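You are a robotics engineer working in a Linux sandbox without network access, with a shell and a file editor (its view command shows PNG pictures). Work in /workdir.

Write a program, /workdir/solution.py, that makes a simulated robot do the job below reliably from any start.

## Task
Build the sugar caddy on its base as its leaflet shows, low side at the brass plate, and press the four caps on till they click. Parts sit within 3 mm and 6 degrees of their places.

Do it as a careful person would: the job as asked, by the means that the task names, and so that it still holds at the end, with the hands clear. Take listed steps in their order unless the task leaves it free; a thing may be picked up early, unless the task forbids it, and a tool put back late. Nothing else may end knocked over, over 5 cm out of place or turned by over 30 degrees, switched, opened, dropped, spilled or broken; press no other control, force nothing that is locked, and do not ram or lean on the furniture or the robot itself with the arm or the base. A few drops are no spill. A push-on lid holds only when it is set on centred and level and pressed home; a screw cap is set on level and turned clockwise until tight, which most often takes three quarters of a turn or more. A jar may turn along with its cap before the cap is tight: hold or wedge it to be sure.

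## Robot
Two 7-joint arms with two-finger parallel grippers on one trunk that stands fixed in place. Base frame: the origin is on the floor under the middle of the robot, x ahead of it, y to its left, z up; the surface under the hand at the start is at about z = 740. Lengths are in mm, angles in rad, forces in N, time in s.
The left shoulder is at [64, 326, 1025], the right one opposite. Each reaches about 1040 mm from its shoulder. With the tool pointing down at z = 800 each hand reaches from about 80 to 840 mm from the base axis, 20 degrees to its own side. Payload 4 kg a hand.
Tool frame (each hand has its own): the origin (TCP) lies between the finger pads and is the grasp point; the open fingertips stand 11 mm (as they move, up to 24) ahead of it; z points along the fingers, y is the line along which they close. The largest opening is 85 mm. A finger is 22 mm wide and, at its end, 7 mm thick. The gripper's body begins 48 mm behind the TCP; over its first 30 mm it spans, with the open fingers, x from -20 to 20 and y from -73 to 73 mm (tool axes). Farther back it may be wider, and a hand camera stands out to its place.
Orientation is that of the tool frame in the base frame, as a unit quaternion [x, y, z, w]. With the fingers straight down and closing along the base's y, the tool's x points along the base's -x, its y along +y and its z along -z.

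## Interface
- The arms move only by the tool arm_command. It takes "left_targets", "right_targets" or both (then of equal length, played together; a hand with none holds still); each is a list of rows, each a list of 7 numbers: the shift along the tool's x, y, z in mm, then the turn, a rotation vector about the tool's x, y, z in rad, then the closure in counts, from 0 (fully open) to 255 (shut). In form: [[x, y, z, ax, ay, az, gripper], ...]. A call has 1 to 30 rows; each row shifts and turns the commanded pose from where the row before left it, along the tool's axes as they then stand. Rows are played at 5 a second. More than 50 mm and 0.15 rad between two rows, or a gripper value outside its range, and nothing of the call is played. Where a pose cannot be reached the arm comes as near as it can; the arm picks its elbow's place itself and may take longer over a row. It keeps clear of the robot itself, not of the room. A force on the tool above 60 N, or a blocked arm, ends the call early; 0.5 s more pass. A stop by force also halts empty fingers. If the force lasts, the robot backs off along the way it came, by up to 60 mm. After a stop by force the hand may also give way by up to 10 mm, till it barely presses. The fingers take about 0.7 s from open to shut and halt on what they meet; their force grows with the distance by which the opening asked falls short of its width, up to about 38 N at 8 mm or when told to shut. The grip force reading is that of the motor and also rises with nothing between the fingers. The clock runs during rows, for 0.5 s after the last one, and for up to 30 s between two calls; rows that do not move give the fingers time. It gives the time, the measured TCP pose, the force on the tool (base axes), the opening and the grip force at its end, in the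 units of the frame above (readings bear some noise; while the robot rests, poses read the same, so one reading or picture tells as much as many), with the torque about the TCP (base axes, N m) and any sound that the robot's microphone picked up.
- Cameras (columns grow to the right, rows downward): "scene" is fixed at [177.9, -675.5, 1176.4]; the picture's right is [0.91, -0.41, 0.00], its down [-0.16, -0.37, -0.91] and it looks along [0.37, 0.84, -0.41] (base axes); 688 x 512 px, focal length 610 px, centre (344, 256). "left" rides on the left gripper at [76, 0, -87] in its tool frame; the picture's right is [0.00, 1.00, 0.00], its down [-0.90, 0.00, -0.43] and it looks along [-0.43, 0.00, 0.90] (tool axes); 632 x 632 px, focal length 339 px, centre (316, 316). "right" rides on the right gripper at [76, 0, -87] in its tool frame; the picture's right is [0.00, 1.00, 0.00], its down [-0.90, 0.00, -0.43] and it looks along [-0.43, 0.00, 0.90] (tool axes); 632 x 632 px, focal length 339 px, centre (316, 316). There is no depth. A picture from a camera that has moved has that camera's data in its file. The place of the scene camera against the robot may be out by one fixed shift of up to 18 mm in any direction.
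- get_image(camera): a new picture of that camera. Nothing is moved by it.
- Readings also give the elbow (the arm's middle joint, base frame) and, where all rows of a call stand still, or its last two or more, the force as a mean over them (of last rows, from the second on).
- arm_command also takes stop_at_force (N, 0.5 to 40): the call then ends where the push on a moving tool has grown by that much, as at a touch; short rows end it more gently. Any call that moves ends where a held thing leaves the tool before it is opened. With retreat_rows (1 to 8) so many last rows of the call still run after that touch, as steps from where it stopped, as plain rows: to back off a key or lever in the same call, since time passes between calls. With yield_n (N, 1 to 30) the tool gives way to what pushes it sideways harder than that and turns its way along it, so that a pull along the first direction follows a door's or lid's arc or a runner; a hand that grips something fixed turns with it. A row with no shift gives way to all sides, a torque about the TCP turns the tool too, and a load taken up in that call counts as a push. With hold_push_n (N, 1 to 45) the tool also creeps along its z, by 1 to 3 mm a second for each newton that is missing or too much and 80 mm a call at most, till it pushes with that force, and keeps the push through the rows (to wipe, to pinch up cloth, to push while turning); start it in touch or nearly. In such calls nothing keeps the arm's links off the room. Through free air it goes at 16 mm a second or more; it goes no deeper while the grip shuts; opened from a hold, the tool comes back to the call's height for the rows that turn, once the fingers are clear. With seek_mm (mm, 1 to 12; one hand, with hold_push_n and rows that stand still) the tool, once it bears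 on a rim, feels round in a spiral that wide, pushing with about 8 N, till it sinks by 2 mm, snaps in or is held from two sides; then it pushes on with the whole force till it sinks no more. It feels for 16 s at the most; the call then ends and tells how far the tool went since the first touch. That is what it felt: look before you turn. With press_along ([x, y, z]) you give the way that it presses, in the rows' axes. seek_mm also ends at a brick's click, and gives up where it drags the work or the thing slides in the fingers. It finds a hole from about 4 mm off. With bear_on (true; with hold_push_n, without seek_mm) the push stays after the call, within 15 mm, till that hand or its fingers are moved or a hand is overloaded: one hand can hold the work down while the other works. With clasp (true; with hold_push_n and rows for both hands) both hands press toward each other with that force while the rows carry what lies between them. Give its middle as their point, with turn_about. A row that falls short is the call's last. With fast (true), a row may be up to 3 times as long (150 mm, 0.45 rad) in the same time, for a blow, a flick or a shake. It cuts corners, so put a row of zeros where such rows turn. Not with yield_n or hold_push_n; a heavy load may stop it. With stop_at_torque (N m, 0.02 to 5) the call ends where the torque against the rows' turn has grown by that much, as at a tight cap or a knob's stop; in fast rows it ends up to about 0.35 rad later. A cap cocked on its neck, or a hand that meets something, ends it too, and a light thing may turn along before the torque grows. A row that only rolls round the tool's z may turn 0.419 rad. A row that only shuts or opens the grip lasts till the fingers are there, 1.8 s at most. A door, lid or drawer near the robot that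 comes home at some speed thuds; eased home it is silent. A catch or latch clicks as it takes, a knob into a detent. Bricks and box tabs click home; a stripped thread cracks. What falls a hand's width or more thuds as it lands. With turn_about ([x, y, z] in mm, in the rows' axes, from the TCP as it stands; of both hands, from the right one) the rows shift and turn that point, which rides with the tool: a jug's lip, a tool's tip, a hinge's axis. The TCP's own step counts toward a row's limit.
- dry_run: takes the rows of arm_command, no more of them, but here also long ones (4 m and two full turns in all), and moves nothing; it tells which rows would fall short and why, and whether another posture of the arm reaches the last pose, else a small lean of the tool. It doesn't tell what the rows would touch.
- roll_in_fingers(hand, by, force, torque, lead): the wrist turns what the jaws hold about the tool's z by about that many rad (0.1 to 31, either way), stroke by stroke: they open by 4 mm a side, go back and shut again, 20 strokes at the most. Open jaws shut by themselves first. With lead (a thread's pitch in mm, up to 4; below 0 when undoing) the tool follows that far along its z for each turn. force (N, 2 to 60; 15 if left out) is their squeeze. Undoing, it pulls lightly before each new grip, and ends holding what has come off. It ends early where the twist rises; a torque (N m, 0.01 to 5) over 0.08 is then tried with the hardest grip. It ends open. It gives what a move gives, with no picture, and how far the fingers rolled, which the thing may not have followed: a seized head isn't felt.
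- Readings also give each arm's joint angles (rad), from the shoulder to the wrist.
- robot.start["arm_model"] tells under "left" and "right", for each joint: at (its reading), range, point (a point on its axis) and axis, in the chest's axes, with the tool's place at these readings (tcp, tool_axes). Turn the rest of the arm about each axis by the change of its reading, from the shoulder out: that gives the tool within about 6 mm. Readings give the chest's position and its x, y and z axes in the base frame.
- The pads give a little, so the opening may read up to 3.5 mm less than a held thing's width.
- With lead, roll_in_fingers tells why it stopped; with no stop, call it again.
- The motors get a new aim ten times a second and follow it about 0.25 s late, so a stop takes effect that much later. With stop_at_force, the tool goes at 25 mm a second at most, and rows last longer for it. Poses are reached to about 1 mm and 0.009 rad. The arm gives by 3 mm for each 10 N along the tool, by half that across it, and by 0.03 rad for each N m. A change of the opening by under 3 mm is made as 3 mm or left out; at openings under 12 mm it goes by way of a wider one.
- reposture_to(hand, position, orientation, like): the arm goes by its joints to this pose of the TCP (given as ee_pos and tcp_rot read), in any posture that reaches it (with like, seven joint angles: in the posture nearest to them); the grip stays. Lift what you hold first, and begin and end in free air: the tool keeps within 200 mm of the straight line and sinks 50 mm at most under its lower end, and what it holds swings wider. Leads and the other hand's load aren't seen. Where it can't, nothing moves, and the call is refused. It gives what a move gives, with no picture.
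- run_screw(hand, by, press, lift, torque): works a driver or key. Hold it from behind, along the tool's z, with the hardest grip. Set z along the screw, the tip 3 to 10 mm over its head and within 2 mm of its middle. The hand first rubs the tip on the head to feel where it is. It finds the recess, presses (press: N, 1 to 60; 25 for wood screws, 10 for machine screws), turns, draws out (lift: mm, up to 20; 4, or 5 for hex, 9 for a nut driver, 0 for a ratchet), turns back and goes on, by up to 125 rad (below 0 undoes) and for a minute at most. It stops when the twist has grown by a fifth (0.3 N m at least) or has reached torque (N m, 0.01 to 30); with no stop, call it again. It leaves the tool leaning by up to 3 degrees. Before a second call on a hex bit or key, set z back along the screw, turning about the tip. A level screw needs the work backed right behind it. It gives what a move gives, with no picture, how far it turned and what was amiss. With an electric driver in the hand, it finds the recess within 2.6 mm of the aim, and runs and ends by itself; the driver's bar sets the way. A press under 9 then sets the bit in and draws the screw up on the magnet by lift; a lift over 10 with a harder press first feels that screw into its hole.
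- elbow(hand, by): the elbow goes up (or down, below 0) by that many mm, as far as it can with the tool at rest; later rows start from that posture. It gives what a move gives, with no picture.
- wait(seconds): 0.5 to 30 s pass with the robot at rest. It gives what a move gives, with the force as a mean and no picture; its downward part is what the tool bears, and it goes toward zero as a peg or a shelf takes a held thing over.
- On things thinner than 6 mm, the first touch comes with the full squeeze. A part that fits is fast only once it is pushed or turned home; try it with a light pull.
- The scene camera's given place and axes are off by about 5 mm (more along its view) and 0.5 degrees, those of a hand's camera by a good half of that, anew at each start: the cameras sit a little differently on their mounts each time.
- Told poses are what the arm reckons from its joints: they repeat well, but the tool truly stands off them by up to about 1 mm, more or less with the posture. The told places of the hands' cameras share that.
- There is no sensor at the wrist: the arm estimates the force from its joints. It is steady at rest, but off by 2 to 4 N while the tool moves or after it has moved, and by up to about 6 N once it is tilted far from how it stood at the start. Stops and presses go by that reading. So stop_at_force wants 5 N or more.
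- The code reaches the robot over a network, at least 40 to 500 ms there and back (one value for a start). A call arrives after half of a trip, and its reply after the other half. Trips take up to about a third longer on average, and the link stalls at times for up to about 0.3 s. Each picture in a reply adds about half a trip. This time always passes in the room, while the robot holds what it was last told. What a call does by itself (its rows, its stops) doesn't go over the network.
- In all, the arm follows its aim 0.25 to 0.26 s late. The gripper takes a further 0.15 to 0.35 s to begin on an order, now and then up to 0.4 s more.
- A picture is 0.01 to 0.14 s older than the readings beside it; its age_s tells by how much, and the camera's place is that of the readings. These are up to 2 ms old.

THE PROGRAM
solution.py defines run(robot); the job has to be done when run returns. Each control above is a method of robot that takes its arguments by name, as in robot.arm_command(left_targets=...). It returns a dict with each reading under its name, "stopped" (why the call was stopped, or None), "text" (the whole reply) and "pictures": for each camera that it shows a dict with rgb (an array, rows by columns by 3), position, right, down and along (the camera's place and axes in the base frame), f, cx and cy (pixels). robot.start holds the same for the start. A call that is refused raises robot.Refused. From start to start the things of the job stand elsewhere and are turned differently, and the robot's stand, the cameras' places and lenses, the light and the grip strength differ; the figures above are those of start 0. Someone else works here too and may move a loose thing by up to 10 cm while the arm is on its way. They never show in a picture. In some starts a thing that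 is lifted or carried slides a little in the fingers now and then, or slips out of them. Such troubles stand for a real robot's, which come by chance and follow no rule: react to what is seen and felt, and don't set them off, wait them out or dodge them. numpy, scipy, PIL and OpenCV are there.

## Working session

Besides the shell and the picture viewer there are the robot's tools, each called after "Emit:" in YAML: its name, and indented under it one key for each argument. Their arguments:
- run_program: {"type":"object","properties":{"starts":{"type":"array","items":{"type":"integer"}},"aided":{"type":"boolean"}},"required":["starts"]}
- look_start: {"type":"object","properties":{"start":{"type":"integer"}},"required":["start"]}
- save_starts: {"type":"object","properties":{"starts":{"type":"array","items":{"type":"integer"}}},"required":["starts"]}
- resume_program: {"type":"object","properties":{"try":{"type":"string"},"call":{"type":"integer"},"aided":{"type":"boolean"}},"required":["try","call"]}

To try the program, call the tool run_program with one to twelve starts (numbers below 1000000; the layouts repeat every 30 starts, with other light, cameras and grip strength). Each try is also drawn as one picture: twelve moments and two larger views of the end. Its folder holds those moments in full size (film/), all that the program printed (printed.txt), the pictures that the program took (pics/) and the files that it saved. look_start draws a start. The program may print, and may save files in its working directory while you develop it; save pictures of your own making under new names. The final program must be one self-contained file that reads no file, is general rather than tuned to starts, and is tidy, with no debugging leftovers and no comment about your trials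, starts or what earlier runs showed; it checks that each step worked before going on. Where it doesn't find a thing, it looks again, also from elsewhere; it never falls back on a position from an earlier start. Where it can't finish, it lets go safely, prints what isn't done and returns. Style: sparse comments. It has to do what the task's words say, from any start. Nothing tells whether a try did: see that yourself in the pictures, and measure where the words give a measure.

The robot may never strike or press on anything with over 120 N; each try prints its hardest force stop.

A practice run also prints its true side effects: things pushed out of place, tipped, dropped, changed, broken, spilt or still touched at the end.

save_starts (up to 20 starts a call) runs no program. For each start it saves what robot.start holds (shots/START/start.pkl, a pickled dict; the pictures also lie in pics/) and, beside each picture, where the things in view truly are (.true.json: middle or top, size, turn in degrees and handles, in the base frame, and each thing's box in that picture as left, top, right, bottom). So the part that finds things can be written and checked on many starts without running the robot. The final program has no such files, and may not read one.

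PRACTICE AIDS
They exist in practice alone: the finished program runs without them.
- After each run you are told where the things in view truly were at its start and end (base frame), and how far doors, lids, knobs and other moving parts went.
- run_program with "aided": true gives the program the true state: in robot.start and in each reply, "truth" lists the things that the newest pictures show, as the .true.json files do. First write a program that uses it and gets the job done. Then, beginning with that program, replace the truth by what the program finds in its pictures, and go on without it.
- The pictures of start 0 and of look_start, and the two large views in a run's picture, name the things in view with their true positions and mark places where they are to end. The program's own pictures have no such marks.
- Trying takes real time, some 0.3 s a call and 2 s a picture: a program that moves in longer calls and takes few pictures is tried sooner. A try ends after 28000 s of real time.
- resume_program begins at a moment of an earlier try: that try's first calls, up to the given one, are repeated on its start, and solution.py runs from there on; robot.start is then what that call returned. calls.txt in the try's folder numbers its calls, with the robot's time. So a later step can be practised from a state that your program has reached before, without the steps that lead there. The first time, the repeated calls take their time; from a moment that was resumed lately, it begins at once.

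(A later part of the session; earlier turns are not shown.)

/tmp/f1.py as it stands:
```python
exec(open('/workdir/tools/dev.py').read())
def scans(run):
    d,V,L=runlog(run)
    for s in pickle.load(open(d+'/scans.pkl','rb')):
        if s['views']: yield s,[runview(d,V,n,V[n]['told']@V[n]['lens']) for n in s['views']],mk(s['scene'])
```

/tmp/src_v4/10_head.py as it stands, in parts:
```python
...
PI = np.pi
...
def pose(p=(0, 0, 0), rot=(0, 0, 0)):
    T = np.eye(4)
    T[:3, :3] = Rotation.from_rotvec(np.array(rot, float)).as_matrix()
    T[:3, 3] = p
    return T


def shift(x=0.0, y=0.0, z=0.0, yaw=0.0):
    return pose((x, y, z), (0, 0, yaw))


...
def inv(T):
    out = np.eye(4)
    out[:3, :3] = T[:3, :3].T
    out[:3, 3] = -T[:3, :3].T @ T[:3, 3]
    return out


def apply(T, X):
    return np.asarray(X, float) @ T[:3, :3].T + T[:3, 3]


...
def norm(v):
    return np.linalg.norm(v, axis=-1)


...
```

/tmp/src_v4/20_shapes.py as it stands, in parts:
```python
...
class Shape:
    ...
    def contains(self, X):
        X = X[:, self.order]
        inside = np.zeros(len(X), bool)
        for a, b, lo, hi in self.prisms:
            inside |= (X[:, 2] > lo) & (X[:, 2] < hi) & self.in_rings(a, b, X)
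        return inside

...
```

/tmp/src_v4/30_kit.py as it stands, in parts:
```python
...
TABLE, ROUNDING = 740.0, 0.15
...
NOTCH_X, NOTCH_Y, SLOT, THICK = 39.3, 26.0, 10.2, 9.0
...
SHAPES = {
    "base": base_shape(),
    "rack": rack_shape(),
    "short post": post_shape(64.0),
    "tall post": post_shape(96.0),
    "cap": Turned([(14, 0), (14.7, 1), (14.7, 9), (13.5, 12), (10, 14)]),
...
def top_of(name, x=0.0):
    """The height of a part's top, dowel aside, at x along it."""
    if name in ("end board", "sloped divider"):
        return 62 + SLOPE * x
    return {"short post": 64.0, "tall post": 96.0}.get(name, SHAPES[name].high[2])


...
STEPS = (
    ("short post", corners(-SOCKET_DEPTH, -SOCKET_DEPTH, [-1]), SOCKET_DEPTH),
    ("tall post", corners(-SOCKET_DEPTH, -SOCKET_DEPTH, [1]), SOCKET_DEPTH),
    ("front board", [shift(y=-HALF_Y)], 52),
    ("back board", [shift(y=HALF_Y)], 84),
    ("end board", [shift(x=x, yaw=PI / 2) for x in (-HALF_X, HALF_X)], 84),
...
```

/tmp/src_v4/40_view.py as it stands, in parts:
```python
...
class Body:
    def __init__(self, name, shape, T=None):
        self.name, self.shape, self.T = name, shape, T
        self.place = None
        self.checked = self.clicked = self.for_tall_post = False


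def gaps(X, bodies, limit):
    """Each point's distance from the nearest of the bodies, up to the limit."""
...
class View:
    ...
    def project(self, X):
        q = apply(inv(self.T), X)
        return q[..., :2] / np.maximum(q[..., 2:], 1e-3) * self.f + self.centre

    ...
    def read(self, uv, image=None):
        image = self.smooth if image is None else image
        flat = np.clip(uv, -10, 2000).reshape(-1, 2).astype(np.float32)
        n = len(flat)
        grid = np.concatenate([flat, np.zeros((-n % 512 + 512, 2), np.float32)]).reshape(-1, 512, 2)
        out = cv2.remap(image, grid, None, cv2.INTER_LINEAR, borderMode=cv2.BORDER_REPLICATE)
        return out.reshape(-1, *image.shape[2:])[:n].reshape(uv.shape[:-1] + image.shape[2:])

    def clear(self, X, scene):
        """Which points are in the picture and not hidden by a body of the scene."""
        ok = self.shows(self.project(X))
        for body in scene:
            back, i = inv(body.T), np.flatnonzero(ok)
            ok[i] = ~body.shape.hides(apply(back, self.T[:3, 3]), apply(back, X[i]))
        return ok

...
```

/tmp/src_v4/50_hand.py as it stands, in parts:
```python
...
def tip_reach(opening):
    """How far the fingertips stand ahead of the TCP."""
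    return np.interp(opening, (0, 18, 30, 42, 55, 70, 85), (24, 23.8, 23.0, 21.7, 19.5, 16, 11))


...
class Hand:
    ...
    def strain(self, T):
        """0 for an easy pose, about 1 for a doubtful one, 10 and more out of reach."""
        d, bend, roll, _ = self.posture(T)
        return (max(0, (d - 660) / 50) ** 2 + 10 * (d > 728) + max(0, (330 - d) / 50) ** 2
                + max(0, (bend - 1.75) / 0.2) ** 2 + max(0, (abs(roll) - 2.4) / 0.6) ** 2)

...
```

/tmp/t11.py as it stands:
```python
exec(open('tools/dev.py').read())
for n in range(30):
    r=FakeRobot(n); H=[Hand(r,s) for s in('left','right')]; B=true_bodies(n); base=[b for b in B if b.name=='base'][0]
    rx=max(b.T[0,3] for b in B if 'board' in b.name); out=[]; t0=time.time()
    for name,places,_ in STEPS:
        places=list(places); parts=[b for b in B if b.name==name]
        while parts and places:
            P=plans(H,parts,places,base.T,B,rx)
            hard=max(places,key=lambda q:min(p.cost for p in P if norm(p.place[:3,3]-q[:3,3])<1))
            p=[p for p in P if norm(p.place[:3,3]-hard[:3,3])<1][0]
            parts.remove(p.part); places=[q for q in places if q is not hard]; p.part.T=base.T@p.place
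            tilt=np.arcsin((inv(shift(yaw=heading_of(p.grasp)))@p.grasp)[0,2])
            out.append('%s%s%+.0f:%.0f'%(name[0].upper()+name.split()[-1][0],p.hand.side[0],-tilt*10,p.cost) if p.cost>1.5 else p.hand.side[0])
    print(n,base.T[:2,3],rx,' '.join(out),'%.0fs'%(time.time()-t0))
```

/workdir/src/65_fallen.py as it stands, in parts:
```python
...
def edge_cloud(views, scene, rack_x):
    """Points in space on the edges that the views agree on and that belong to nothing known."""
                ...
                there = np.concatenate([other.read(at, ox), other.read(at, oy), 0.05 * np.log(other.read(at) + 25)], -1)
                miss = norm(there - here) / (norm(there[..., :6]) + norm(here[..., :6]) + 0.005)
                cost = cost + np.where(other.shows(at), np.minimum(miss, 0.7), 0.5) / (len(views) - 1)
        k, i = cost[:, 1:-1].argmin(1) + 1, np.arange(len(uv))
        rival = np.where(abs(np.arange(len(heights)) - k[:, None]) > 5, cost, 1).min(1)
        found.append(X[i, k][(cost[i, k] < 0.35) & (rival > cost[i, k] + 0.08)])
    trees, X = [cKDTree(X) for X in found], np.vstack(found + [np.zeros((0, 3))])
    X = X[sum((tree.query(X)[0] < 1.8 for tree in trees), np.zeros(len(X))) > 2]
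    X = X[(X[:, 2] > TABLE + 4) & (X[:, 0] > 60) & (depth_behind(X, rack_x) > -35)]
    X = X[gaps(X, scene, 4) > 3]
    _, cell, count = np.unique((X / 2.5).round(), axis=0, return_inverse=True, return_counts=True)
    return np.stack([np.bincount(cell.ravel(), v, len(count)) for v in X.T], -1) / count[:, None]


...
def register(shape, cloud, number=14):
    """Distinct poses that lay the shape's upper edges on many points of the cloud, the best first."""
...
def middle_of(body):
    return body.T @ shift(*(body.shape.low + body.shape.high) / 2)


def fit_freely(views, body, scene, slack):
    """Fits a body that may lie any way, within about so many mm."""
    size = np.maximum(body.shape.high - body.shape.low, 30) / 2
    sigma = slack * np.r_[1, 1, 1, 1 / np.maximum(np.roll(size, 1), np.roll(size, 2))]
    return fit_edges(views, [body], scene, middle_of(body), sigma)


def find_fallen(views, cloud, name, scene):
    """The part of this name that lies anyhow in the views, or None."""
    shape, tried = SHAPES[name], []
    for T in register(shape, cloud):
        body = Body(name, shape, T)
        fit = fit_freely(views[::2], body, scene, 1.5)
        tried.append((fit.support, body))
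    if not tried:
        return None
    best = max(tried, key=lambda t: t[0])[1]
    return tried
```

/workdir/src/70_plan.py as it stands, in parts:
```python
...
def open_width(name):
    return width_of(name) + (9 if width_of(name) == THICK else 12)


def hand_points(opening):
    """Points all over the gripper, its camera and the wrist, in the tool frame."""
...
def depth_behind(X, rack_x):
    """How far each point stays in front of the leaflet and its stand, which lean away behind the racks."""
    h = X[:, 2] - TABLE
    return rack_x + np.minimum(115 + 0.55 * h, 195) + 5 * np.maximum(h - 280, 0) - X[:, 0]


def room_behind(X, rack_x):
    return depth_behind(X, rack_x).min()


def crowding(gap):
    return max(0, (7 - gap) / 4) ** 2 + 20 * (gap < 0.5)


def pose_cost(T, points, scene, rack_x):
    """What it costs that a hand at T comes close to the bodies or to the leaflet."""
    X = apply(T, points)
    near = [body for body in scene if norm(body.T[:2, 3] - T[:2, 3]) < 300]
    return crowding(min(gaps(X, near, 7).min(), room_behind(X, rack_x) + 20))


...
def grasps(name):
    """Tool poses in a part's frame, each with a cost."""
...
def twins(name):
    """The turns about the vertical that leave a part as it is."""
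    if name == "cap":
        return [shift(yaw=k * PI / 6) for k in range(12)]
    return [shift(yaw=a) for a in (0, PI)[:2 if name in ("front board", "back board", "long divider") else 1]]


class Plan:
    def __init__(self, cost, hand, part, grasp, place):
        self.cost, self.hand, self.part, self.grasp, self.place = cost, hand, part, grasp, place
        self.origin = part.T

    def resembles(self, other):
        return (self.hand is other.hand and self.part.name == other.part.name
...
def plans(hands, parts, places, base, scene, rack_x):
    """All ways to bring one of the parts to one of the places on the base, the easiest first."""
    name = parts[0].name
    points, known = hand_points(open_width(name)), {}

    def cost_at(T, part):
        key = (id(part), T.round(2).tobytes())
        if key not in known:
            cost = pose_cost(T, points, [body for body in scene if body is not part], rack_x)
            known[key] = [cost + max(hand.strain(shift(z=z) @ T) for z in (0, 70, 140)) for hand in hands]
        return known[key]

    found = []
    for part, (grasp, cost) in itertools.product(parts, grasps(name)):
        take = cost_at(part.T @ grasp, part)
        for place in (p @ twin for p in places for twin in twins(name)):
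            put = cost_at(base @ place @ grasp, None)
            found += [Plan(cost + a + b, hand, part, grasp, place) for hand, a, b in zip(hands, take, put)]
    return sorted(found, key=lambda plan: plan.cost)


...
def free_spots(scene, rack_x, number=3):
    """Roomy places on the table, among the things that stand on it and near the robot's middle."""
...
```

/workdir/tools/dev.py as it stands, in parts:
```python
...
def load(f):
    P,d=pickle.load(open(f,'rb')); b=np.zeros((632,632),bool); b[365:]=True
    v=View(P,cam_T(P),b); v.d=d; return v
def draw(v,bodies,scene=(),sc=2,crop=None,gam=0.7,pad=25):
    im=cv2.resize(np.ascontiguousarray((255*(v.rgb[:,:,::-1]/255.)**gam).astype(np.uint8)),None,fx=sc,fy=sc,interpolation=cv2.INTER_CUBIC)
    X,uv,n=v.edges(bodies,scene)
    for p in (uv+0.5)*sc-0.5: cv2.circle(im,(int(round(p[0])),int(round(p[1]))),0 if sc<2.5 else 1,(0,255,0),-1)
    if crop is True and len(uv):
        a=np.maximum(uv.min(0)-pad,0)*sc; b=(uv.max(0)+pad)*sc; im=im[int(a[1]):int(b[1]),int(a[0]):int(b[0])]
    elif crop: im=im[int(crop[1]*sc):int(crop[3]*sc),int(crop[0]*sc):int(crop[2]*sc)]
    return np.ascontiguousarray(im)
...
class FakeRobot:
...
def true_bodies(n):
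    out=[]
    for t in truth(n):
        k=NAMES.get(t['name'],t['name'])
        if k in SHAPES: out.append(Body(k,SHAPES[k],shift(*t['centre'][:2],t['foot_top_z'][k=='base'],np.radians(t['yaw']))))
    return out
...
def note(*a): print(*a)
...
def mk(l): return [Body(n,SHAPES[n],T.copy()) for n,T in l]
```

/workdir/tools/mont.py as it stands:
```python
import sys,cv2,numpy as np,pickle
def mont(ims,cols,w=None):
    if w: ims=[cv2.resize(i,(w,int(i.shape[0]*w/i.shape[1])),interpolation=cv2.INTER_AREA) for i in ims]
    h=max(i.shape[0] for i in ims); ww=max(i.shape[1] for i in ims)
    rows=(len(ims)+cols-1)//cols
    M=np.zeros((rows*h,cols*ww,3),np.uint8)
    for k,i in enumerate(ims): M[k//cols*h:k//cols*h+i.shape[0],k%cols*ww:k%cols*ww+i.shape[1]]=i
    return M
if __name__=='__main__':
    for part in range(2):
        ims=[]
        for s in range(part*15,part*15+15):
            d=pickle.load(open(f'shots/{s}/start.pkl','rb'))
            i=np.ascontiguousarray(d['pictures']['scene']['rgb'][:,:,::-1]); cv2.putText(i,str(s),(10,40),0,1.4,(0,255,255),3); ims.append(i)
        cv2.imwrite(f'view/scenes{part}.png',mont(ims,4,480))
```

View /workdir/view/a.png

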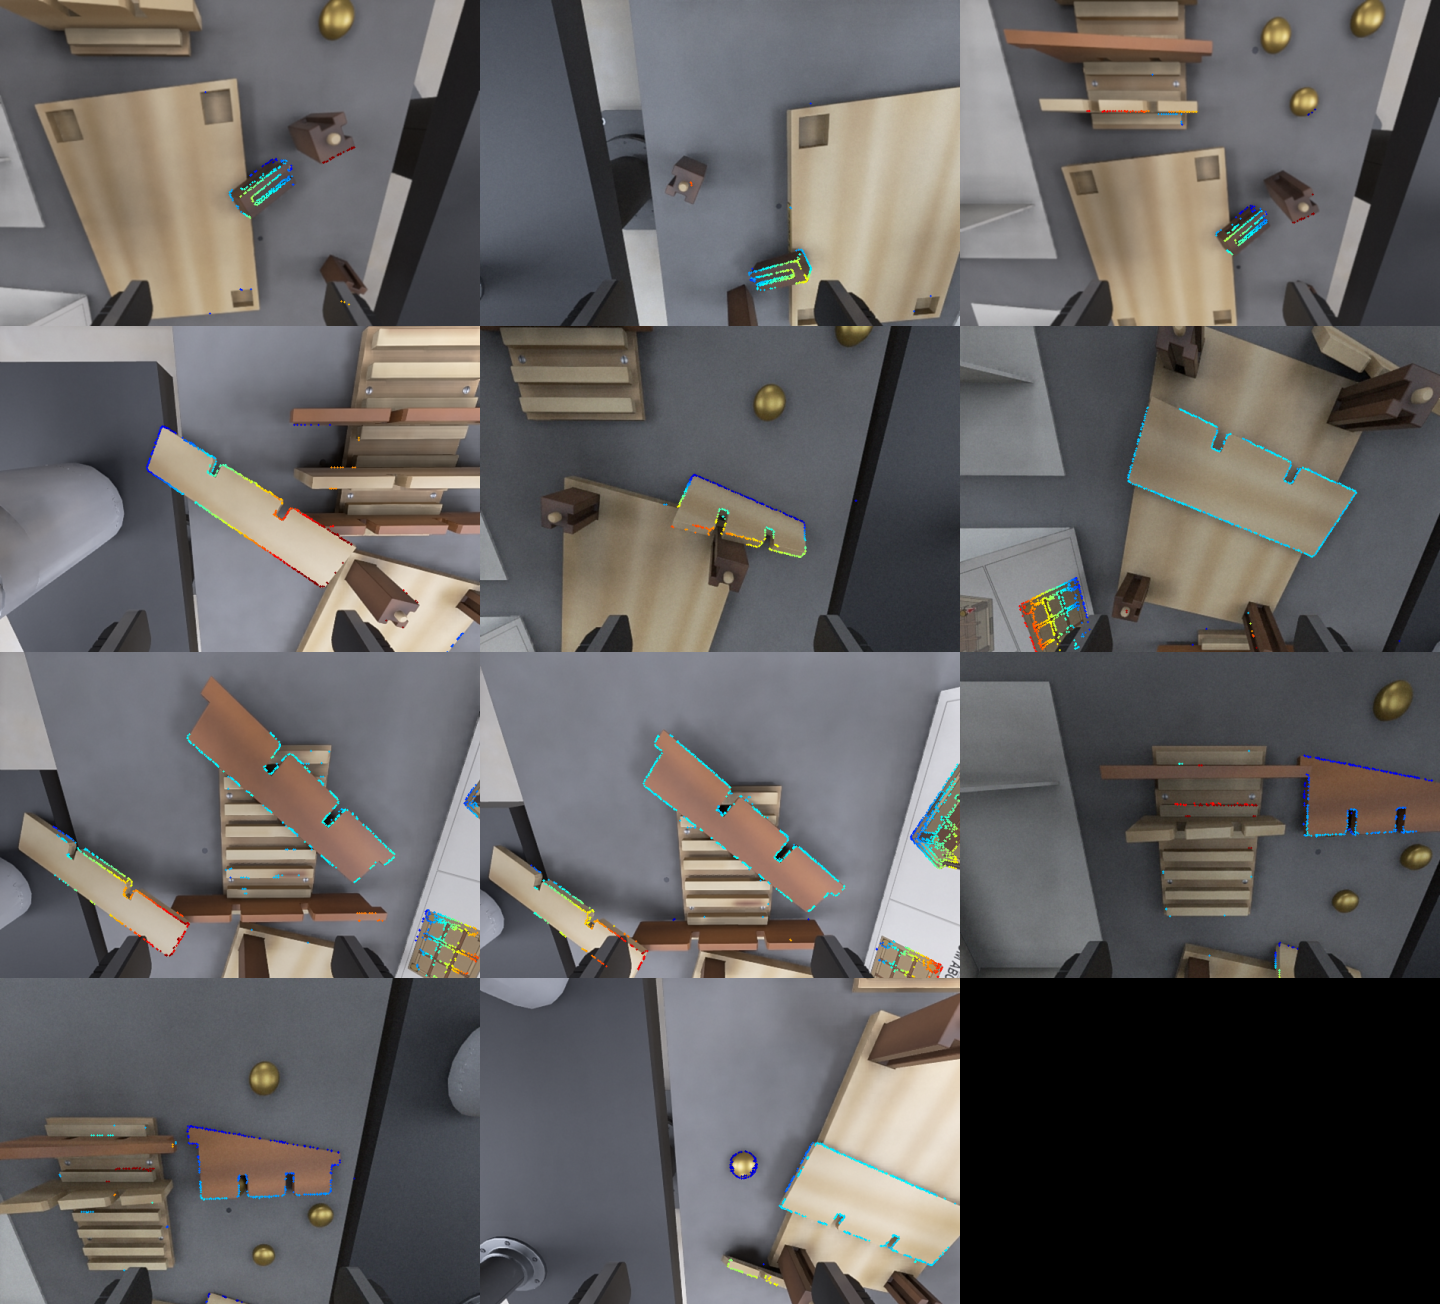

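```bash
cd /workdir; cat > /tmp/f3.py <<'EOF'
exec(open('/tmp/f1.py').read())
ims=[]
for run in sys.argv[1:]:
  for s,views,scene in scans(run):
    if s['name']=='cap': continue
    X=edge_cloud(views,scene,s['rack_x']); t0=time.time()
    d=depth_behind(X,s['rack_x']); 
    tried=find_fallen(views,X,s['name'],scene)
    if not tried: print(s['name'],None); continue
    b=max(tried,key=lambda t:t[0])[1]
    print(s['name'],'%.1fs'%(time.time()-t0),' '.join('%.2f'%t[0] for t in tried),middle_of(b)[:3,3].round(),'tilt %.0f'%np.degrees(np.arccos(b.T[2,2])), np.percentile(d[d<30],(5,50,95)).round() if (d<30).any() else '')
    ims.append(cv2.resize(draw(views[0],[b],scene,sc=3,crop=True),(360,300)))
cv2.imwrite('/workdir/view/a.png',mont(ims,4))
EOF
python3 /tmp/f3.py 026 027 028 029
```

```text
tall post 1.4s 0.44 0.44 0.41 0.80 0.36 0.25 0.38 0.47 0.30 0.31 0.32 0.28 0.35 0.32 [ 476. -115.  774.] tilt 91 
tall post 1.2s 0.39 0.35 0.59 0.44 0.55 0.51 0.46 0.26 0.26 0.26 0.61 0.65 0.19 0.37 [489. -84. 733.] tilt 174 [-35. -35. -35.]
tall post 1.2s 0.57 0.87 0.84 0.87 0.84 0.57 0.55 0.55 0.43 0.37 0.41 0.47 0.87 [ 477. -115.  772.] tilt 90 
short post 1.1s 0.76 0.79 0.73 0.70 0.61 0.58 0.49 0.47 0.54 [378.  27. 760.] tilt 114 
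short post 1.6s 0.77 0.89 0.78 0.68 0.89 0.78 0.57 0.59 0.62 0.64 0.58 0.72 0.84 0.60 [378.  24. 764.] tilt 113 
short post 0.9s 0.85 0.85 0.77 0.81 0.65 [378.  28. 760.] tilt 111 
tall post 1.8s 0.85 0.83 0.49 0.80 0.79 0.41 0.67 0.78 0.71 0.75 0.71 0.72 0.48 0.59 [314.  73. 751.] tilt 89 
tall post 1.9s 0.86 0.90 0.67 0.75 0.84 0.64 0.59 0.72 0.73 0.75 0.70 0.51 0.58 0.66 [313.  71. 753.] tilt 90 
tall post 1.4s 0.90 0.88 0.63 0.70 0.35 0.43 0.46 0.38 0.84 0.32 0.45 0.30 0.47 0.46 [313.  71. 753.] tilt 89 
front board 1.6s 0.96 0.96 0.84 0.74 0.84 0.72 0.75 0.74 0.73 0.62 0.68 0.67 0.69 0.66 [242. 340. 788.] tilt 90 
end board 1.2s 0.93 0.64 0.59 0.57 0.45 0.43 0.93 0.52 0.93 [303.   1. 777.] tilt 27 [-30. -26. -25.]
back board 1.5s 0.92 0.92 0.82 0.82 0.65 0.56 0.62 0.55 0.55 0.55 0.64 0.59 0.59 0.59 [415.  93. 765.] tilt 90 [-31. -28. -26.]
long divider 1.3s 0.92 0.92 0.93 0.62 0.69 0.69 0.69 0.70 0.69 0.49 0.72 0.73 0.57 0.70 [428. 435. 769.] tilt 92 [-30. -26. -23.]
long divider 1.5s 0.92 0.92 0.74 0.74 0.74 0.68 0.59 0.63 0.59 0.63 0.73 0.62 0.88 0.61 [428. 435. 769.] tilt 91 [-29. -26. -23.]
sloped divider 1.6s 0.91 0.71 0.55 0.92 0.90 0.61 0.47 0.62 0.91 0.45 0.55 0.47 0.44 0.50 [ 287. -239.  750.] tilt 106 
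sloped divider 1.6s 0.94 0.95 0.50 0.57 0.52 0.93 0.94 0.53 0.49 0.62 0.50 0.62 0.94 0.53 [ 287. -239.  751.] tilt 107 
```

View /workdir/view/a.png

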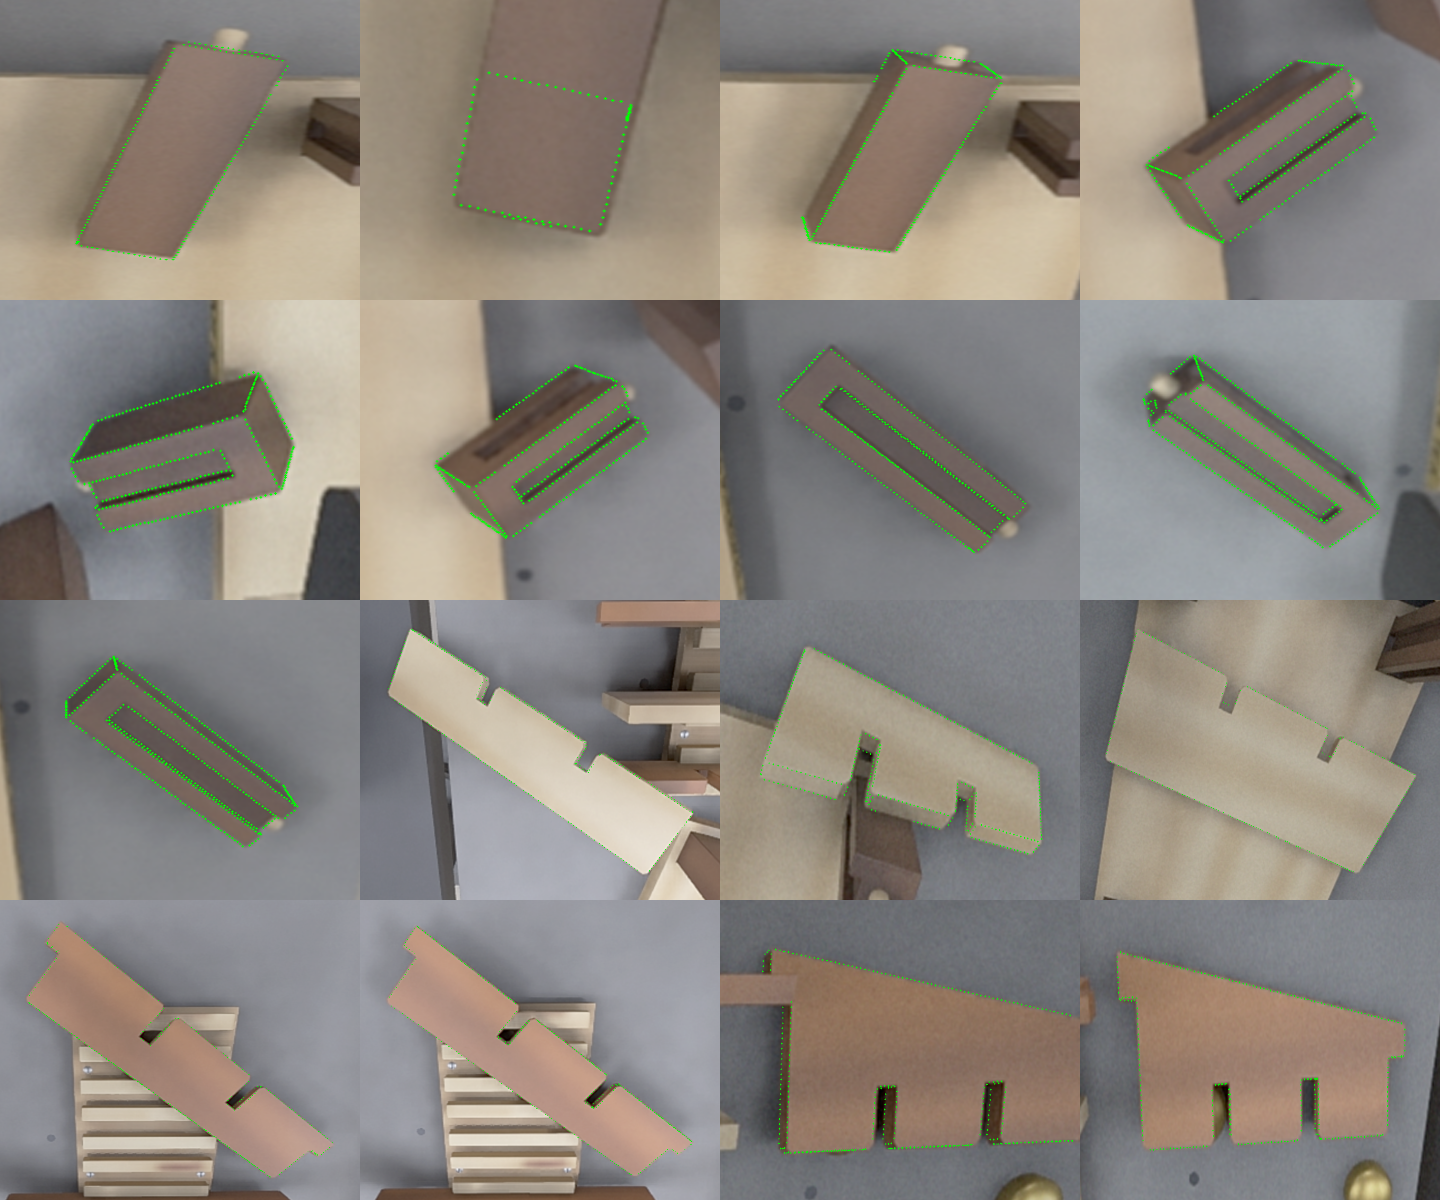

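```bash
cd /workdir; cat > /tmp/t20.py <<'EOF'
exec(open('tools/dev.py').read())
for n in range(0,30):
    r=FakeRobot(n); H=[Hand(r,s) for s in('left','right')]; B=true_bodies(n); base=[b for b in B if b.name=='base'][0]
    rx=max(b.T[0,3] for b in B if 'board' in b.name); out=[]; built=[base]
    for name,places,_ in STEPS[:-1]:
        pts=hand_points(open_width(name))
        for p in places:
            if 'post' not in name:
                c=[min(c+pose_cost(base.T@p@t@g,pts,built,rx)+max(h.strain(shift(z=z)@base.T@p@t@g) for z in(0,70,140)) for g,c in grasps(name) for t in twins(name)) for h in H]
                out.append('%s %.0f/%.0f'%(name[0]+name.split()[-1][0],*c))
            built.append(Body(name,SHAPES[name],base.T@p))
    print(n,base.T[:2,3],' '.join(out))
EOF
(timeout 500 python3 /tmp/t11.py > /tmp/o11.txt &) ; timeout 500 python3 /tmp/t20.py; sleep 100; cat /tmp/o11.txt
```

```text
0 [500. 128.] fb 0/0 bb 0/0 eb 0/1 eb 0/0 ld 0/0 ld 1/1 sd 1/1 sd 1/1
1 [454. 172.] fb 0/0 bb 0/0 eb 1/1 eb 0/0 ld 0/0 ld 1/1 sd 1/1 sd 1/1
2 [430. 100.] fb 0/0 bb 0/0 eb 1/0 eb 0/0 ld 0/0 ld 1/1 sd 1/1 sd 1/1
3 [604.  86.] fb 0/0 bb 0/13 eb 0/1 eb 0/0 ld 0/0 ld 1/2 sd 1/1 sd 1/1
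4 [487.  98.] fb 0/0 bb 0/0 eb 0/0 eb 0/0 ld 0/0 ld 1/1 sd 1/1 sd 1/1
5 [453.  27.] fb 0/0 bb 0/0 eb 0/0 eb 0/0 ld 0/0 ld 1/1 sd 1/1 sd 1/1
6 [505. -12.] fb 0/0 bb 0/0 eb 0/0 eb 0/0 ld 0/0 ld 1/1 sd 1/1 sd 1/1
7 [573.  77.] fb 0/0 bb 0/0 eb 0/0 eb 0/2 ld 0/0 ld 1/1 sd 1/1 sd 1/1
8 [493.  74.] fb 0/0 bb 0/0 eb 0/0 eb 0/0 ld 0/0 ld 1/1 sd 1/1 sd 1/1
9 [484.  98.] fb 0/0 bb 0/0 eb 0/0 eb 0/0 ld 0/0 ld 1/1 sd 1/1 sd 1/1
10 [620.  21.] fb 0/0 bb 1/12 eb 0/0 eb 0/0 ld 0/0 ld 2/2 sd 1/1 sd 1/1
11 [429. 118.] fb 0/0 bb 0/0 eb 0/0 eb 1/1 ld 0/0 ld 1/1 sd 1/1 sd 1/1
12 [532. 129.] fb 0/0 bb 0/0 eb 0/2 eb 0/0 ld 0/0 ld 1/2 sd 1/1 sd 1/1
13 [445.  31.] fb 0/0 bb 0/0 eb 0/0 eb 0/0 ld 0/0 ld 1/1 sd 1/1 sd 1/1
14 [469.  -5.] fb 0/0 bb 0/0 eb 0/0 eb 0/0 ld 0/0 ld 1/1 sd 1/1 sd 1/1
15 [440.   6.] fb 0/0 bb 0/0 eb 0/0 eb 0/0 ld 0/0 ld 1/1 sd 1/1 sd 1/1
16 [431. -80.] fb 0/0 bb 0/0 eb 0/0 eb 0/0 ld 0/0 ld 1/1 sd 1/1 sd 1/1
17 [480.   0.] fb 0/0 bb 0/0 eb 0/0 eb 0/0 ld 0/0 ld 1/1 sd 1/1 sd 1/1
18 [471. -36.] fb 0/0 bb 0/0 eb 0/0 eb 0/0 ld 0/0 ld 1/1 sd 1/1 sd 1/1
19 [501. -17.] fb 0/0 bb 0/0 eb 0/0 eb 0/0 ld 0/0 ld 1/1 sd 1/1 sd 1/1
20 [425. -19.] fb 0/0 bb 0/0 eb 0/0 eb 0/0 ld 0/0 ld 1/1 sd 1/1 sd 1/1
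21 [509.  86.] fb 0/0 bb 0/0 eb 0/0 eb 0/0 ld 0/0 ld 1/1 sd 1/1 sd 1/1
22 [445.   6.] fb 0/0 bb 0/0 eb 0/0 eb 0/0 ld 0/0 ld 1/1 sd 1/1 sd 1/1
23 [587.  88.] fb 0/0 bb 0/1 eb 0/1 eb 0/0 ld 0/0 ld 1/2 sd 1/1 sd 1/1
24 [452. 131.] fb 0/0 bb 0/0 eb 0/0 eb 0/0 ld 0/0 ld 1/1 sd 1/1 sd 1/1
25 [475.  91.] fb 0/0 bb 0/0 eb 0/0 eb 0/0 ld 0/0 ld 1/1 sd 1/1 sd 1/1
26 [459. -13.] fb 0/0 bb 0/0 eb 0/0 eb 0/0 ld 0/0 ld 1/1 sd 1/1 sd 1/1
27 [436. 129.] fb 0/0 bb 0/0 eb 1/0 eb 0/0 ld 0/0 ld 1/1 sd 1/1 sd 1/1
28 [572.   7.] fb 0/0 bb 0/0 eb 0/0 eb 0/0 ld 0/0 ld 1/1 sd 1/1 sd 1/1
29 [421.  34.] fb 0/0 bb 0/0 eb 0/0 eb 0/0 ld 0/0 ld 1/1 sd 1/1 sd 1/1
0 [500. 128.] 560.0 l l l l l l l l l l l r l l l 2s
1 [454. 172.] 460.0 l r l r l l l l Ldl+2:2 l l r l l l 2s
2 [430. 100.] 460.0 l l r l l l r l Ldl+2:2 l l r l r l 2s
3 [604.  86.] 610.0 l r r l l l l r l l r r Ccr+1:13 l Ccl+1:2 2s
4 [487.  98.] 510.0 l r r l l l l r l r r r r l r 2s
5 [453.  27.] 460.0 r Spr-0:2 l l l l r r Ldl+2:2 l r r r l l 2s
6 [505. -12.] 510.0 r r r l l r r r l r r r r l l 2s
7 [573.  77.] 610.0 l r l l l l Ebl+2:3 r l l Sdr+2:2 Sdr+2:2 l r l 2s
8 [493.  74.] 510.0 l r r Tpl+2:2 l l l r l l r r r l Ccl+1:2 1s
9 [484.  98.] 510.0 l r r l l l l r l r r r r l l 1s
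10 [620.  21.] 610.0 l r Tpr+4:2 Tpl+4:3 l l r r Ldl+2:2 l r r Ccr+1:3 Ccl+1:2 r 1s
11 [429. 118.] 460.0 l l l r l l r r Ldl+2:2 l r r l l l 1s
12 [532. 129.] 560.0 l r l l l l l r l l r r l l Ccl+1:13 2s
13 [445.  31.] 460.0 r r l l l r l r r l r r l r l 2s
14 [469.  -5.] 510.0 l r r l l r r r l r r r l l Ccr-1:2 1s
15 [440.   6.] 460.0 r l r l l r l r r l r r l l r 1s
16 [431. -80.] 460.0 r l r l r r l r l r r r r l Ccr-1:3 1s
17 [480.   0.] 510.0 l r r l l l r r l r r r r l l 2s
18 [471. -36.] 510.0 r r r l l r r r l r r r r l r 1s
19 [501. -17.] 510.0 r l r l l l r r l r r r r l Ccl+1:2 1s
20 [425. -19.] 460.0 l r r r l r l r r l r r l l l 2s
21 [509.  86.] 510.0 l l r l l l l r l l r r l r r 1s
22 [445.   6.] 460.0 r l r l l r l r r r r r l l r 1s
23 [587.  88.] 610.0 l l l l l l l r l l r r Ccr+1:2 Ccl+1:2 Ccl+1:2 1s
24 [452. 131.] 460.0 l r l r l l l l Ldl+2:2 l l r l l l 1s
25 [475.  91.] 460.0 r l r l l l l l Ldl+2:2 l l r r l l 2s
26 [459. -13.] 510.0 r l r l l r r r l r r r r l Ccl+1:3 1s
27 [436. 129.] 460.0 r l Tpr+4:2 r l l r l Ldl+2:2 l l r l l l 1s
28 [572.   7.] 610.0 l r r Tpr+4:2 l l r r l l r r Ccl+1:2 r r 1s
29 [421.  34.] 460.0 l l r l r l r r l r r l l r Ccr-1:2 1s
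```

```bash
cd /workdir; python3 - <<'EOF'
p='/workdir/src/65_fallen.py'; s=open(p).read()
s=s.replace('depth_behind(X, rack_x) > -35','depth_behind(X, rack_x) > -18')
s=s[:s.index('def find_fallen')]+'''def guess_fallen(views, cloud, name, scene):
    """Likely poses of a part that lies anyhow, the best first."""
    tried = []
    for T in register(SHAPES[name], cloud):
        body = Body(name, SHAPES[name], T)
        support = fit_freely(views[::2], body, scene, 1.5).support
        if support > 0.6 and lowest(body) > TABLE - 8:
            tried.append((support, body.T))
    return [T for _, T in sorted(tried, key=lambda t: -t[0])[:3]]


def lowest(body):
    return apply(body.T, body.shape.corners)[:, 2].min()


def dowel_contrast(views, post, scene):
    """How much the place of the post's dowel stands out from what is beside it."""
    p, found = apply(post.T, (0, 0, top_of(post.name) + 4)), [0.0]
    for view in views:
        ray = (view.T[:3, 3] - p) / norm(view.T[:3, 3] - p)
        side = np.cross(ray, post.T[:3, 2])
        if view.clear(np.array([p + 6 * ray]), scene + [post])[0]:
            a, b, c = np.log(view.read(view.project(p + np.outer((-8, 0, 8), side / norm(side)))) + 25)
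            found.append(min(norm(b - a), norm(b - c)))
    return max(found)


def settle_fallen(views, name, poses, scene):
    """The best of the poses by views from all round; a post is also tried rolled over and end for end."""
    tried = []
    for T in poses:
        body = Body(name, SHAPES[name], T)
        tried.append((fit_freely(views, body, scene, 2.5).support, body))
    support, body = max(tried, key=lambda t: t[0])
    if "post" in name:
        tried, T = [], body.T
        for end, k in itertools.product((np.eye(4), pose((0, 0, top_of(name)), (PI, 0, 0))), range(4)):
            body = Body(name, SHAPES[name], T @ end @ shift(yaw=k * PI / 2))
            support = fit_freely(views, body, scene, 1).support
            tried.append((support + 0.15 * np.tanh(dowel_contrast(views, body, scene) / 0.3), support, body))
        note("ends", [t[0] for t in tried], [t[1] for t in tried])  # DEV
        _, support, body = max(tried, key=lambda t: t[0])
    return support, body
'''
open(p,'w').write(s)

p='/workdir/src/40_view.py'; s=open(p).read()
s=s.replace('self.checked = self.clicked = self.for_tall_post = False','self.checked = self.clicked = self.for_tall_post = self.fallen = False')
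open(p,'w').write(s)

p='/workdir/src/70_plan.py'; s=open(p).read()
s=s.replace('''        self.origin = part.T

''','''        self.origin = part.T

''')
s=s.replace('''        take = cost_at(part.T @ grasp, part)
''','''        take = [0] * len(hands) if part.fallen else cost_at(part.T @ grasp, part)
''')
s+='''

# ---------------------------------------------------------------- taking up a part that has fallen

def pinches(name):
    """Frames in a part whose y is a line to close the fingers along, each with the part's width there."""
    if name == "cap":
        return [(shift(z=6, yaw=k * PI / 6), 30.0) for k in range(6)]
    if "post" in name:
        return [(shift(z=z, yaw=yaw), 28.0) for z in np.linspace(12, top_of(name) - 10, 5) for yaw in (0, PI / 2)]
    half, slope = SHAPES[name].high[0], top_of(name, 1) - top_of(name)
    by_faces = [(shift(x, 0, z), THICK) for x in np.linspace(22 - half, half - 22, 7) for z in (10, top_of(name, x) - 10)]
    by_edges = [(pose((x, 0, top_of(name, x) / 2), (0, -slope / 2, 0)) @ pose(rot=(PI / 2, 0, 0)), top_of(name, x))
                for x in ((-52, 52) if half < 100 else (-85, -62, 62, 85))]
    return by_faces + by_edges


class Catch:
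    """A way to grip a fallen part."""

    def __init__(self, cost, hand, grasp, width):
        self.cost, self.hand, self.grasp, self.width = cost, hand, grasp, width
        self.opening = min(width + 10, 85)


def hand_gap(T, points, scene):
    X = apply(T, points)
    return min(X[:, 2].min() - TABLE, gaps(X, [b for b in scene if norm(b.T[:2, 3] - T[:2, 3]) < 300], 7).min())


def catches(hands, part, scene, rack_x):
    """All ways to grip the part as it lies, the easiest first."""
    pad, found, outlines = np.array(list(itertools.product(range(-10, 11, 2), [0], range(-30, 0)))) + 0.5, [], {}
    for (frame, width), flip, angle in itertools.product(pinches(part.name), (0, PI), np.arange(24) * PI / 12):
        tips = frame @ pose(rot=(0, angle, 0)) @ shift(yaw=flip)
        if (part.T @ tips)[2, 2] > -0.45:
            continue
        if width not in outlines:
            outlines[width] = hand_points(width), hand_points(min(width + 10, 85))
        shut, wide = outlines[width]
        for depth in (16, 11, 7, 3, 1, -3):
            area = 2 * part.shape.contains(apply(tips @ shift(z=depth), pad)).sum()
            grasp = tips @ shift(z=depth - tip_reach(width))
            T = part.T @ grasp
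            if area < 90 or min(hand.strain(T) for hand in hands) > 6 or (gap := hand_gap(T, shut, scene)) < 0.8:
                continue
            gap = min(gap + 2, *(hand_gap(T @ shift(z=-back), wide, scene + [part]) for back in (0, 20, 45)))
            if gap > 0.8 and room_behind(apply(T, wide), rack_x) > -15:
                cost = 300 / area + 0.5 * crowding(gap) + norm((T - middle_of(part))[:2, 3]) / 80
                found += [Catch(cost + max(hand.strain(shift(z=z) @ T) for z in (0, 140)), hand, grasp, width)
                          for hand in hands]
                break
    return sorted((catch for catch in found if catch.cost < 14), key=lambda catch: catch.cost)


def stands(hand, grasp, opening, spots, scene, rack_x):
    """Upright poses on the spots for a part in this grasp, each with its cost, the easiest first."""
    points = hand_points(opening)
    if apply(grasp, points)[:, 2].min() < -20 or grasp[2, 2] > -0.4:
        return []
    low = max(0, 2 - apply(grasp, points)[:, 2].min())
    poses = [shift(*p, TABLE, k * PI / 6) for p in spots for k in range(12)]
    poses = sorted(((hand.strain(T @ grasp), T) for T in poses), key=lambda t: t[0])[:14]
    return sorted(((cost + low / 3 + pose_cost(T @ grasp, points, scene, rack_x), T) for cost, T in poses),
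                  key=lambda t: t[0])


def meetings(catch, taker, grasp, name):
    """Poses of a part in mid-air at which the taker can grip it too, each with its cost, the easiest first."""
    giver, a, b = catch.hand, catch.grasp[:3, 2], grasp[:3, 2]
    if not -0.75 < a @ b < 0.6:
        return []
    ours, theirs = (apply(G, hand_points(opening)[::2]) for G, opening in
                    ((catch.grasp, catch.opening), (grasp, open_width(name))))
    gap = cKDTree(ours).query(np.vstack([theirs, theirs + (0, 0, 25)]), distance_upper_bound=30)[0].min()
    if gap < 7:
        return []
    up, across = -(a + b) / norm(a + b), giver.sign * (b - a) / norm(b - a)
    frame = np.eye(4)
    frame[:3] = np.c_[np.cross(across, up), across, up, (catch.grasp + grasp)[:3, 3] / 2]
    found = []
    for x, lean, turn in itertools.product((440, 520), (0, -0.4, -0.8), (0, -0.5, 0.5)):
        M = pose((x, 0, 1020), (0, lean, 0)) @ shift(yaw=turn) @ inv(frame)
        found.append((giver.strain(M @ catch.grasp) + taker.strain(M @ grasp) + crowding(gap / 2)
                      + abs(lean) + abs(turn), M))
    return sorted(found, key=lambda t: t[0])
'''
open(p,'w').write(s)
EOF
cat > /tmp/f4.py <<'EOF'
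exec(open('/tmp/f1.py').read())
out=[]
for run,idx in (('026',[2]),('027',[1]),('028',[1]),('029',[0,1,2,4,6])):
  S=list(scans(run))
  for i in idx:
    s,views,scene=S[i]
    X=edge_cloud(views,scene,s['rack_x']); g=guess_fallen(views,X,s['name'],scene)
    wide=views if run=='029' else [S[0][1][0],S[0][1][2],S[2][1][1],S[2][1][3],S[1][1][0]]
    sup,b=settle_fallen(wide,s['name'],g,scene); b.fallen=True
    print(s['name'],'%.2f'%sup,middle_of(b)[:3,3].round(),'tilt %.0f'%np.degrees(np.arccos(b.T[2,2])))
    out.append((run,b.name,b.T,s['scene'],s['rack_x']))
pickle.dump(out,open('/tmp/fallen.pkl','wb'))
EOF
python3 /tmp/f4.py
cat > /tmp/f5.py <<'EOF'
exec(open('/workdir/tools/dev.py').read())
for run,name,T,scene,rx in pickle.load(open('/tmp/fallen.pkl','rb')):
    H=[Hand(FakeRobot(1),s) for s in('left','right')]; scene=mk(scene); b=Body(name,SHAPES[name],T); t0=time.time()
    C=catches(H,b,scene,rx); print(name,len(C),'%.1fs'%(time.time()-t0),['%s %.1f w%.0f'%(c.hand.side[0],c.cost,c.width) for c in C[:4]]); t0=time.time()
    if 'post' in name:
        spots=free_spots(scene,rx); W=[(c.cost+k,c,P) for c in C[:150] for k,P in stands(c.hand,c.grasp,c.opening,spots,scene,rx)[:1]]
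        W.sort(key=lambda w:w[0]); print('  stand',len(W),'%.1fs'%(time.time()-t0),[(round(w[0],1),w[1].hand.side[0],round(np.degrees(np.arccos(-(T@w[1].grasp)[2,2]))),round(np.degrees(np.arccos(-w[1].grasp[2,2])))) for w in W[:4]])
    else:
        W=[(c.cost+k+gc,c,M,g) for c in C[:30] for g,gc in grasps(name) for k,M in meetings(c,H[c.hand is H[0]],g,name)[:1]]
        W.sort(key=lambda w:w[0]); print('  meet',len(W),'%.1fs'%(time.time()-t0),[(round(w[0],1),round(w[1].cost,1),w[1].hand.side[0],w[1].grasp[:3,3].round()) for w in W[:3]])
EOF
python3 /tmp/f5.py
```

```text
ends [np.float32(0.9646855), np.float32(0.61862653), np.float32(0.61706036), np.float32(0.9325892), np.float32(1.025184), np.float32(0.72998995), np.float32(0.74869055), np.float32(1.0366387)] [0.9006139652701602, 0.5556002382657452, 0.5251562273771991, 0.8669570240660155, 0.8755128812337134, 0.5802676092812712, 0.598977273153625, 0.8869719445074808]
tall post 0.89 [ 476. -124.  773.] tilt 90
ends [np.float32(0.9316077), np.float32(0.8334403), np.float64(0.6915022854384614), np.float64(0.8014761724725573), np.float32(0.88186735), np.float32(0.82229346), np.float32(0.79286873), np.float32(0.8657692)] [0.8052375855857622, 0.7066030650495069, 0.6915022854384614, 0.8014761724725573, 0.7476827370725894, 0.687045321306332, 0.6578898030678193, 0.7317849023929199]
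short post 0.81 [378.  26. 766.] tilt 113
ends [np.float32(0.9494501), np.float32(0.8990265), np.float32(0.95075434), np.float32(0.8927244), np.float32(0.74236995), np.float32(0.8074436), np.float32(0.7747504), np.float32(0.7895875)] [0.7995785421068619, 0.7491929341997657, 0.8008598873725136, 0.7434008039786886, 0.723292722587297, 0.7733774596936608, 0.7488823003622627, 0.7699978615668032]
tall post 0.80 [312.  72. 753.] tilt 90
front board 0.96 [242. 340. 788.] tilt 90
end board 0.93 [303.   1. 777.] tilt 27
back board 0.92 [416.  93. 765.] tilt 90
long divider 0.92 [428. 435. 768.] tilt 90
sloped divider 0.95 [ 287. -239.  751.] tilt 108
tall post 83 0.8s ['l 1.2 w28', 'l 1.2 w28', 'r 1.2 w28', 'l 1.2 w28']
  stand 5 0.6s [(np.float64(2.4), 'r', 30, 60), (np.float64(2.5), 'r', 30, 60), (np.float64(2.8), 'r', 30, 60), (np.float64(2.9), 'r', 45, 45)]
short post 101 0.5s ['l 1.0 w28', 'r 1.0 w28', 'l 1.0 w28', 'l 1.0 w28']
  stand 0 0.7s []
tall post 111 0.5s ['r 0.8 w28', 'r 0.8 w28', 'r 0.9 w28', 'l 1.0 w28']
  stand 37 1.2s [(np.float64(1.1), 'r', 45, 45), (np.float64(1.1), 'r', 45, 45), (np.float64(1.1), 'r', 45, 45), (np.float64(1.1), 'r', 45, 45)]
front board 42 0.2s ['l 1.9 w46', 'l 2.3 w46', 'l 2.6 w46', 'r 2.8 w46']
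  meet 258 3.2s [(np.float64(2.4), np.float64(1.9), 'l', array([66., -4., 23.])), (np.float64(2.5), np.float64(1.9), 'l', array([66., -4., 23.])), (np.float64(2.7), np.float64(2.6), 'l', array([89., -3., 23.]))]
end board 72 1.4s ['r 1.2 w9', 'r 1.2 w9', 'r 1.2 w9', 'r 1.2 w9']
  meet 4 0.2s [(np.float64(1.2), np.float64(1.2), 'r', array([-52.,   0.,  48.])), (np.float64(5.2), np.float64(1.2), 'r', array([-52.,   0.,  48.])), (np.float64(6.2), np.float64(1.2), 'r', array([-52.,   0.,  48.]))]
back board 28 0.4s ['l 3.2 w78', 'r 3.2 w78', 'r 3.2 w78', 'l 3.3 w78']
  meet 276 3.1s [(np.float64(3.2), np.float64(3.2), 'l', array([-62.,  10.,  39.])), (np.float64(3.2), np.float64(3.2), 'r', array([-62.,  10.,  39.])), (np.float64(3.3), np.float64(3.3), 'l', array([62., 10., 39.]))]
long divider 42 0.3s ['l 2.5 w50', 'l 2.6 w50', 'l 2.6 w50', 'l 2.7 w50']
  meet 288 3.2s [(np.float64(2.7), np.float64(2.7), 'l', array([-83.,  -9.,  25.])), (np.float64(2.7), np.float64(2.7), 'l', array([-88.,  -3.,  25.])), (np.float64(2.7), np.float64(2.7), 'l', array([-88.,  -3.,  25.]))]
sloped divider 2 0.2s ['l 5.2 w51', 'l 5.2 w51']
  meet 20 0.2s [(np.float64(5.2), np.float64(5.2), 'l', array([-52.,  19.,  26.])), (np.float64(5.6), np.float64(5.2), 'l', array([-52.,  19.,  26.])), (np.float64(5.6), np.float64(5.2), 'l', array([-52.,  19.,  26.]))]
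```

```bash
cd /workdir; python3 - <<'EOF'
p='/workdir/src/65_fallen.py'; s=open(p).read()
old=s[s.index('def dowel_contrast'):s.index('def settle_fallen')]
s=s.replace(old,'''def dowel_contrast(views, post, scene):
    """How much brighter the place of the post's dowel is than what is beside it."""
    p, found = apply(post.T, (0, 0, top_of(post.name) + 4)), [0.0]
    for view in views:
        ray = (view.T[:3, 3] - p) / norm(view.T[:3, 3] - p)
        side = np.cross(ray, post.T[:3, 2])
        if view.clear(np.array([p + 6 * ray]), scene + [post])[0]:
            a, b, c = np.log(view.read(view.project(p + np.outer((-8, 0, 8), side / norm(side))))[:, 0] + 25)
            found.append(np.tanh((b - max(a, c)) / 0.2))
    return float(np.mean(found))


''')
s=s.replace("support + 0.15 * np.tanh(dowel_contrast(views, body, scene) / 0.3)","support + 0.2 * dowel_contrast(views, body, scene)")
s=s.replace('''note("ends", [t[0] for t in tried], [t[1] for t in tried])''','''note("ends", " ".join("%.2f/%.2f" % t[:2] for t in tried))''')
open(p,'w').write(s)
EOF
python3 /tmp/f4.py | head -6; sed -i "s/^    else:/    if True:/" /tmp/f5.py; sed -i "s/for c in C\[:30\] for g,gc in grasps(name)/for c in C[:40] for g,gc in grasps(name)/" /tmp/f5.py; python3 /tmp/f5.py | head -9 | sed 's/np.float64//g'
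```

```text
ends 0.86/0.90 0.51/0.56 0.46/0.53 0.83/0.87 1.03/0.88 0.74/0.58 0.76/0.60 1.05/0.89
tall post 0.89 [ 476. -124.  773.] tilt 90
ends 0.89/0.81 0.79/0.71 0.69/0.69 0.80/0.80 0.65/0.75 0.60/0.69 0.57/0.66 0.64/0.73
short post 0.81 [378.  26. 766.] tilt 113
ends 0.94/0.80 0.88/0.75 0.93/0.80 0.89/0.74 0.68/0.72 0.74/0.77 0.71/0.75 0.73/0.77
tall post 0.80 [312.  71. 752.] tilt 89
tall post 83 1.0s ['l 1.2 w28', 'l 1.2 w28', 'r 1.2 w28', 'l 1.2 w28']
  stand 5 0.8s [((2.4), 'r', 30, 60), ((2.5), 'r', 30, 60), ((2.8), 'r', 30, 60), ((2.9), 'r', 45, 45)]
  meet 660 11.0s [((1.2), (1.2), 'l', array([ -0., -14.,  35.])), ((1.2), (1.2), 'l', array([ -0., -14.,  35.])), ((1.2), (1.2), 'l', array([ -0., -14.,  35.]))]
short post 101 0.6s ['l 1.0 w28', 'r 1.0 w28', 'l 1.0 w28', 'l 1.0 w28']
  stand 0 0.9s []
  meet 433 10.3s [((1.0), (1.0), 'l', array([ 0., 11., 11.])), ((1.0), (1.0), 'l', array([ 0., 11., 11.])), ((1.0), (1.0), 'r', array([ 0., 11., 11.]))]
tall post 110 0.5s ['r 1.2 w28', 'r 1.2 w28', 'r 1.2 w28', 'r 1.2 w28']
  stand 36 1.2s [((1.3), 'r', 29, 60), ((1.4), 'r', 29, 60), ((1.4), 'r', 29, 60), ((1.5), 'r', 44, 45)]
  meet 354 8.8s [((1.2), (1.2), 'r', array([17.,  0., 57.])), ((1.2), (1.2), 'r', array([17.,  0., 57.])), ((1.3), (1.3), 'r', array([16.,  0., 45.]))]
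```

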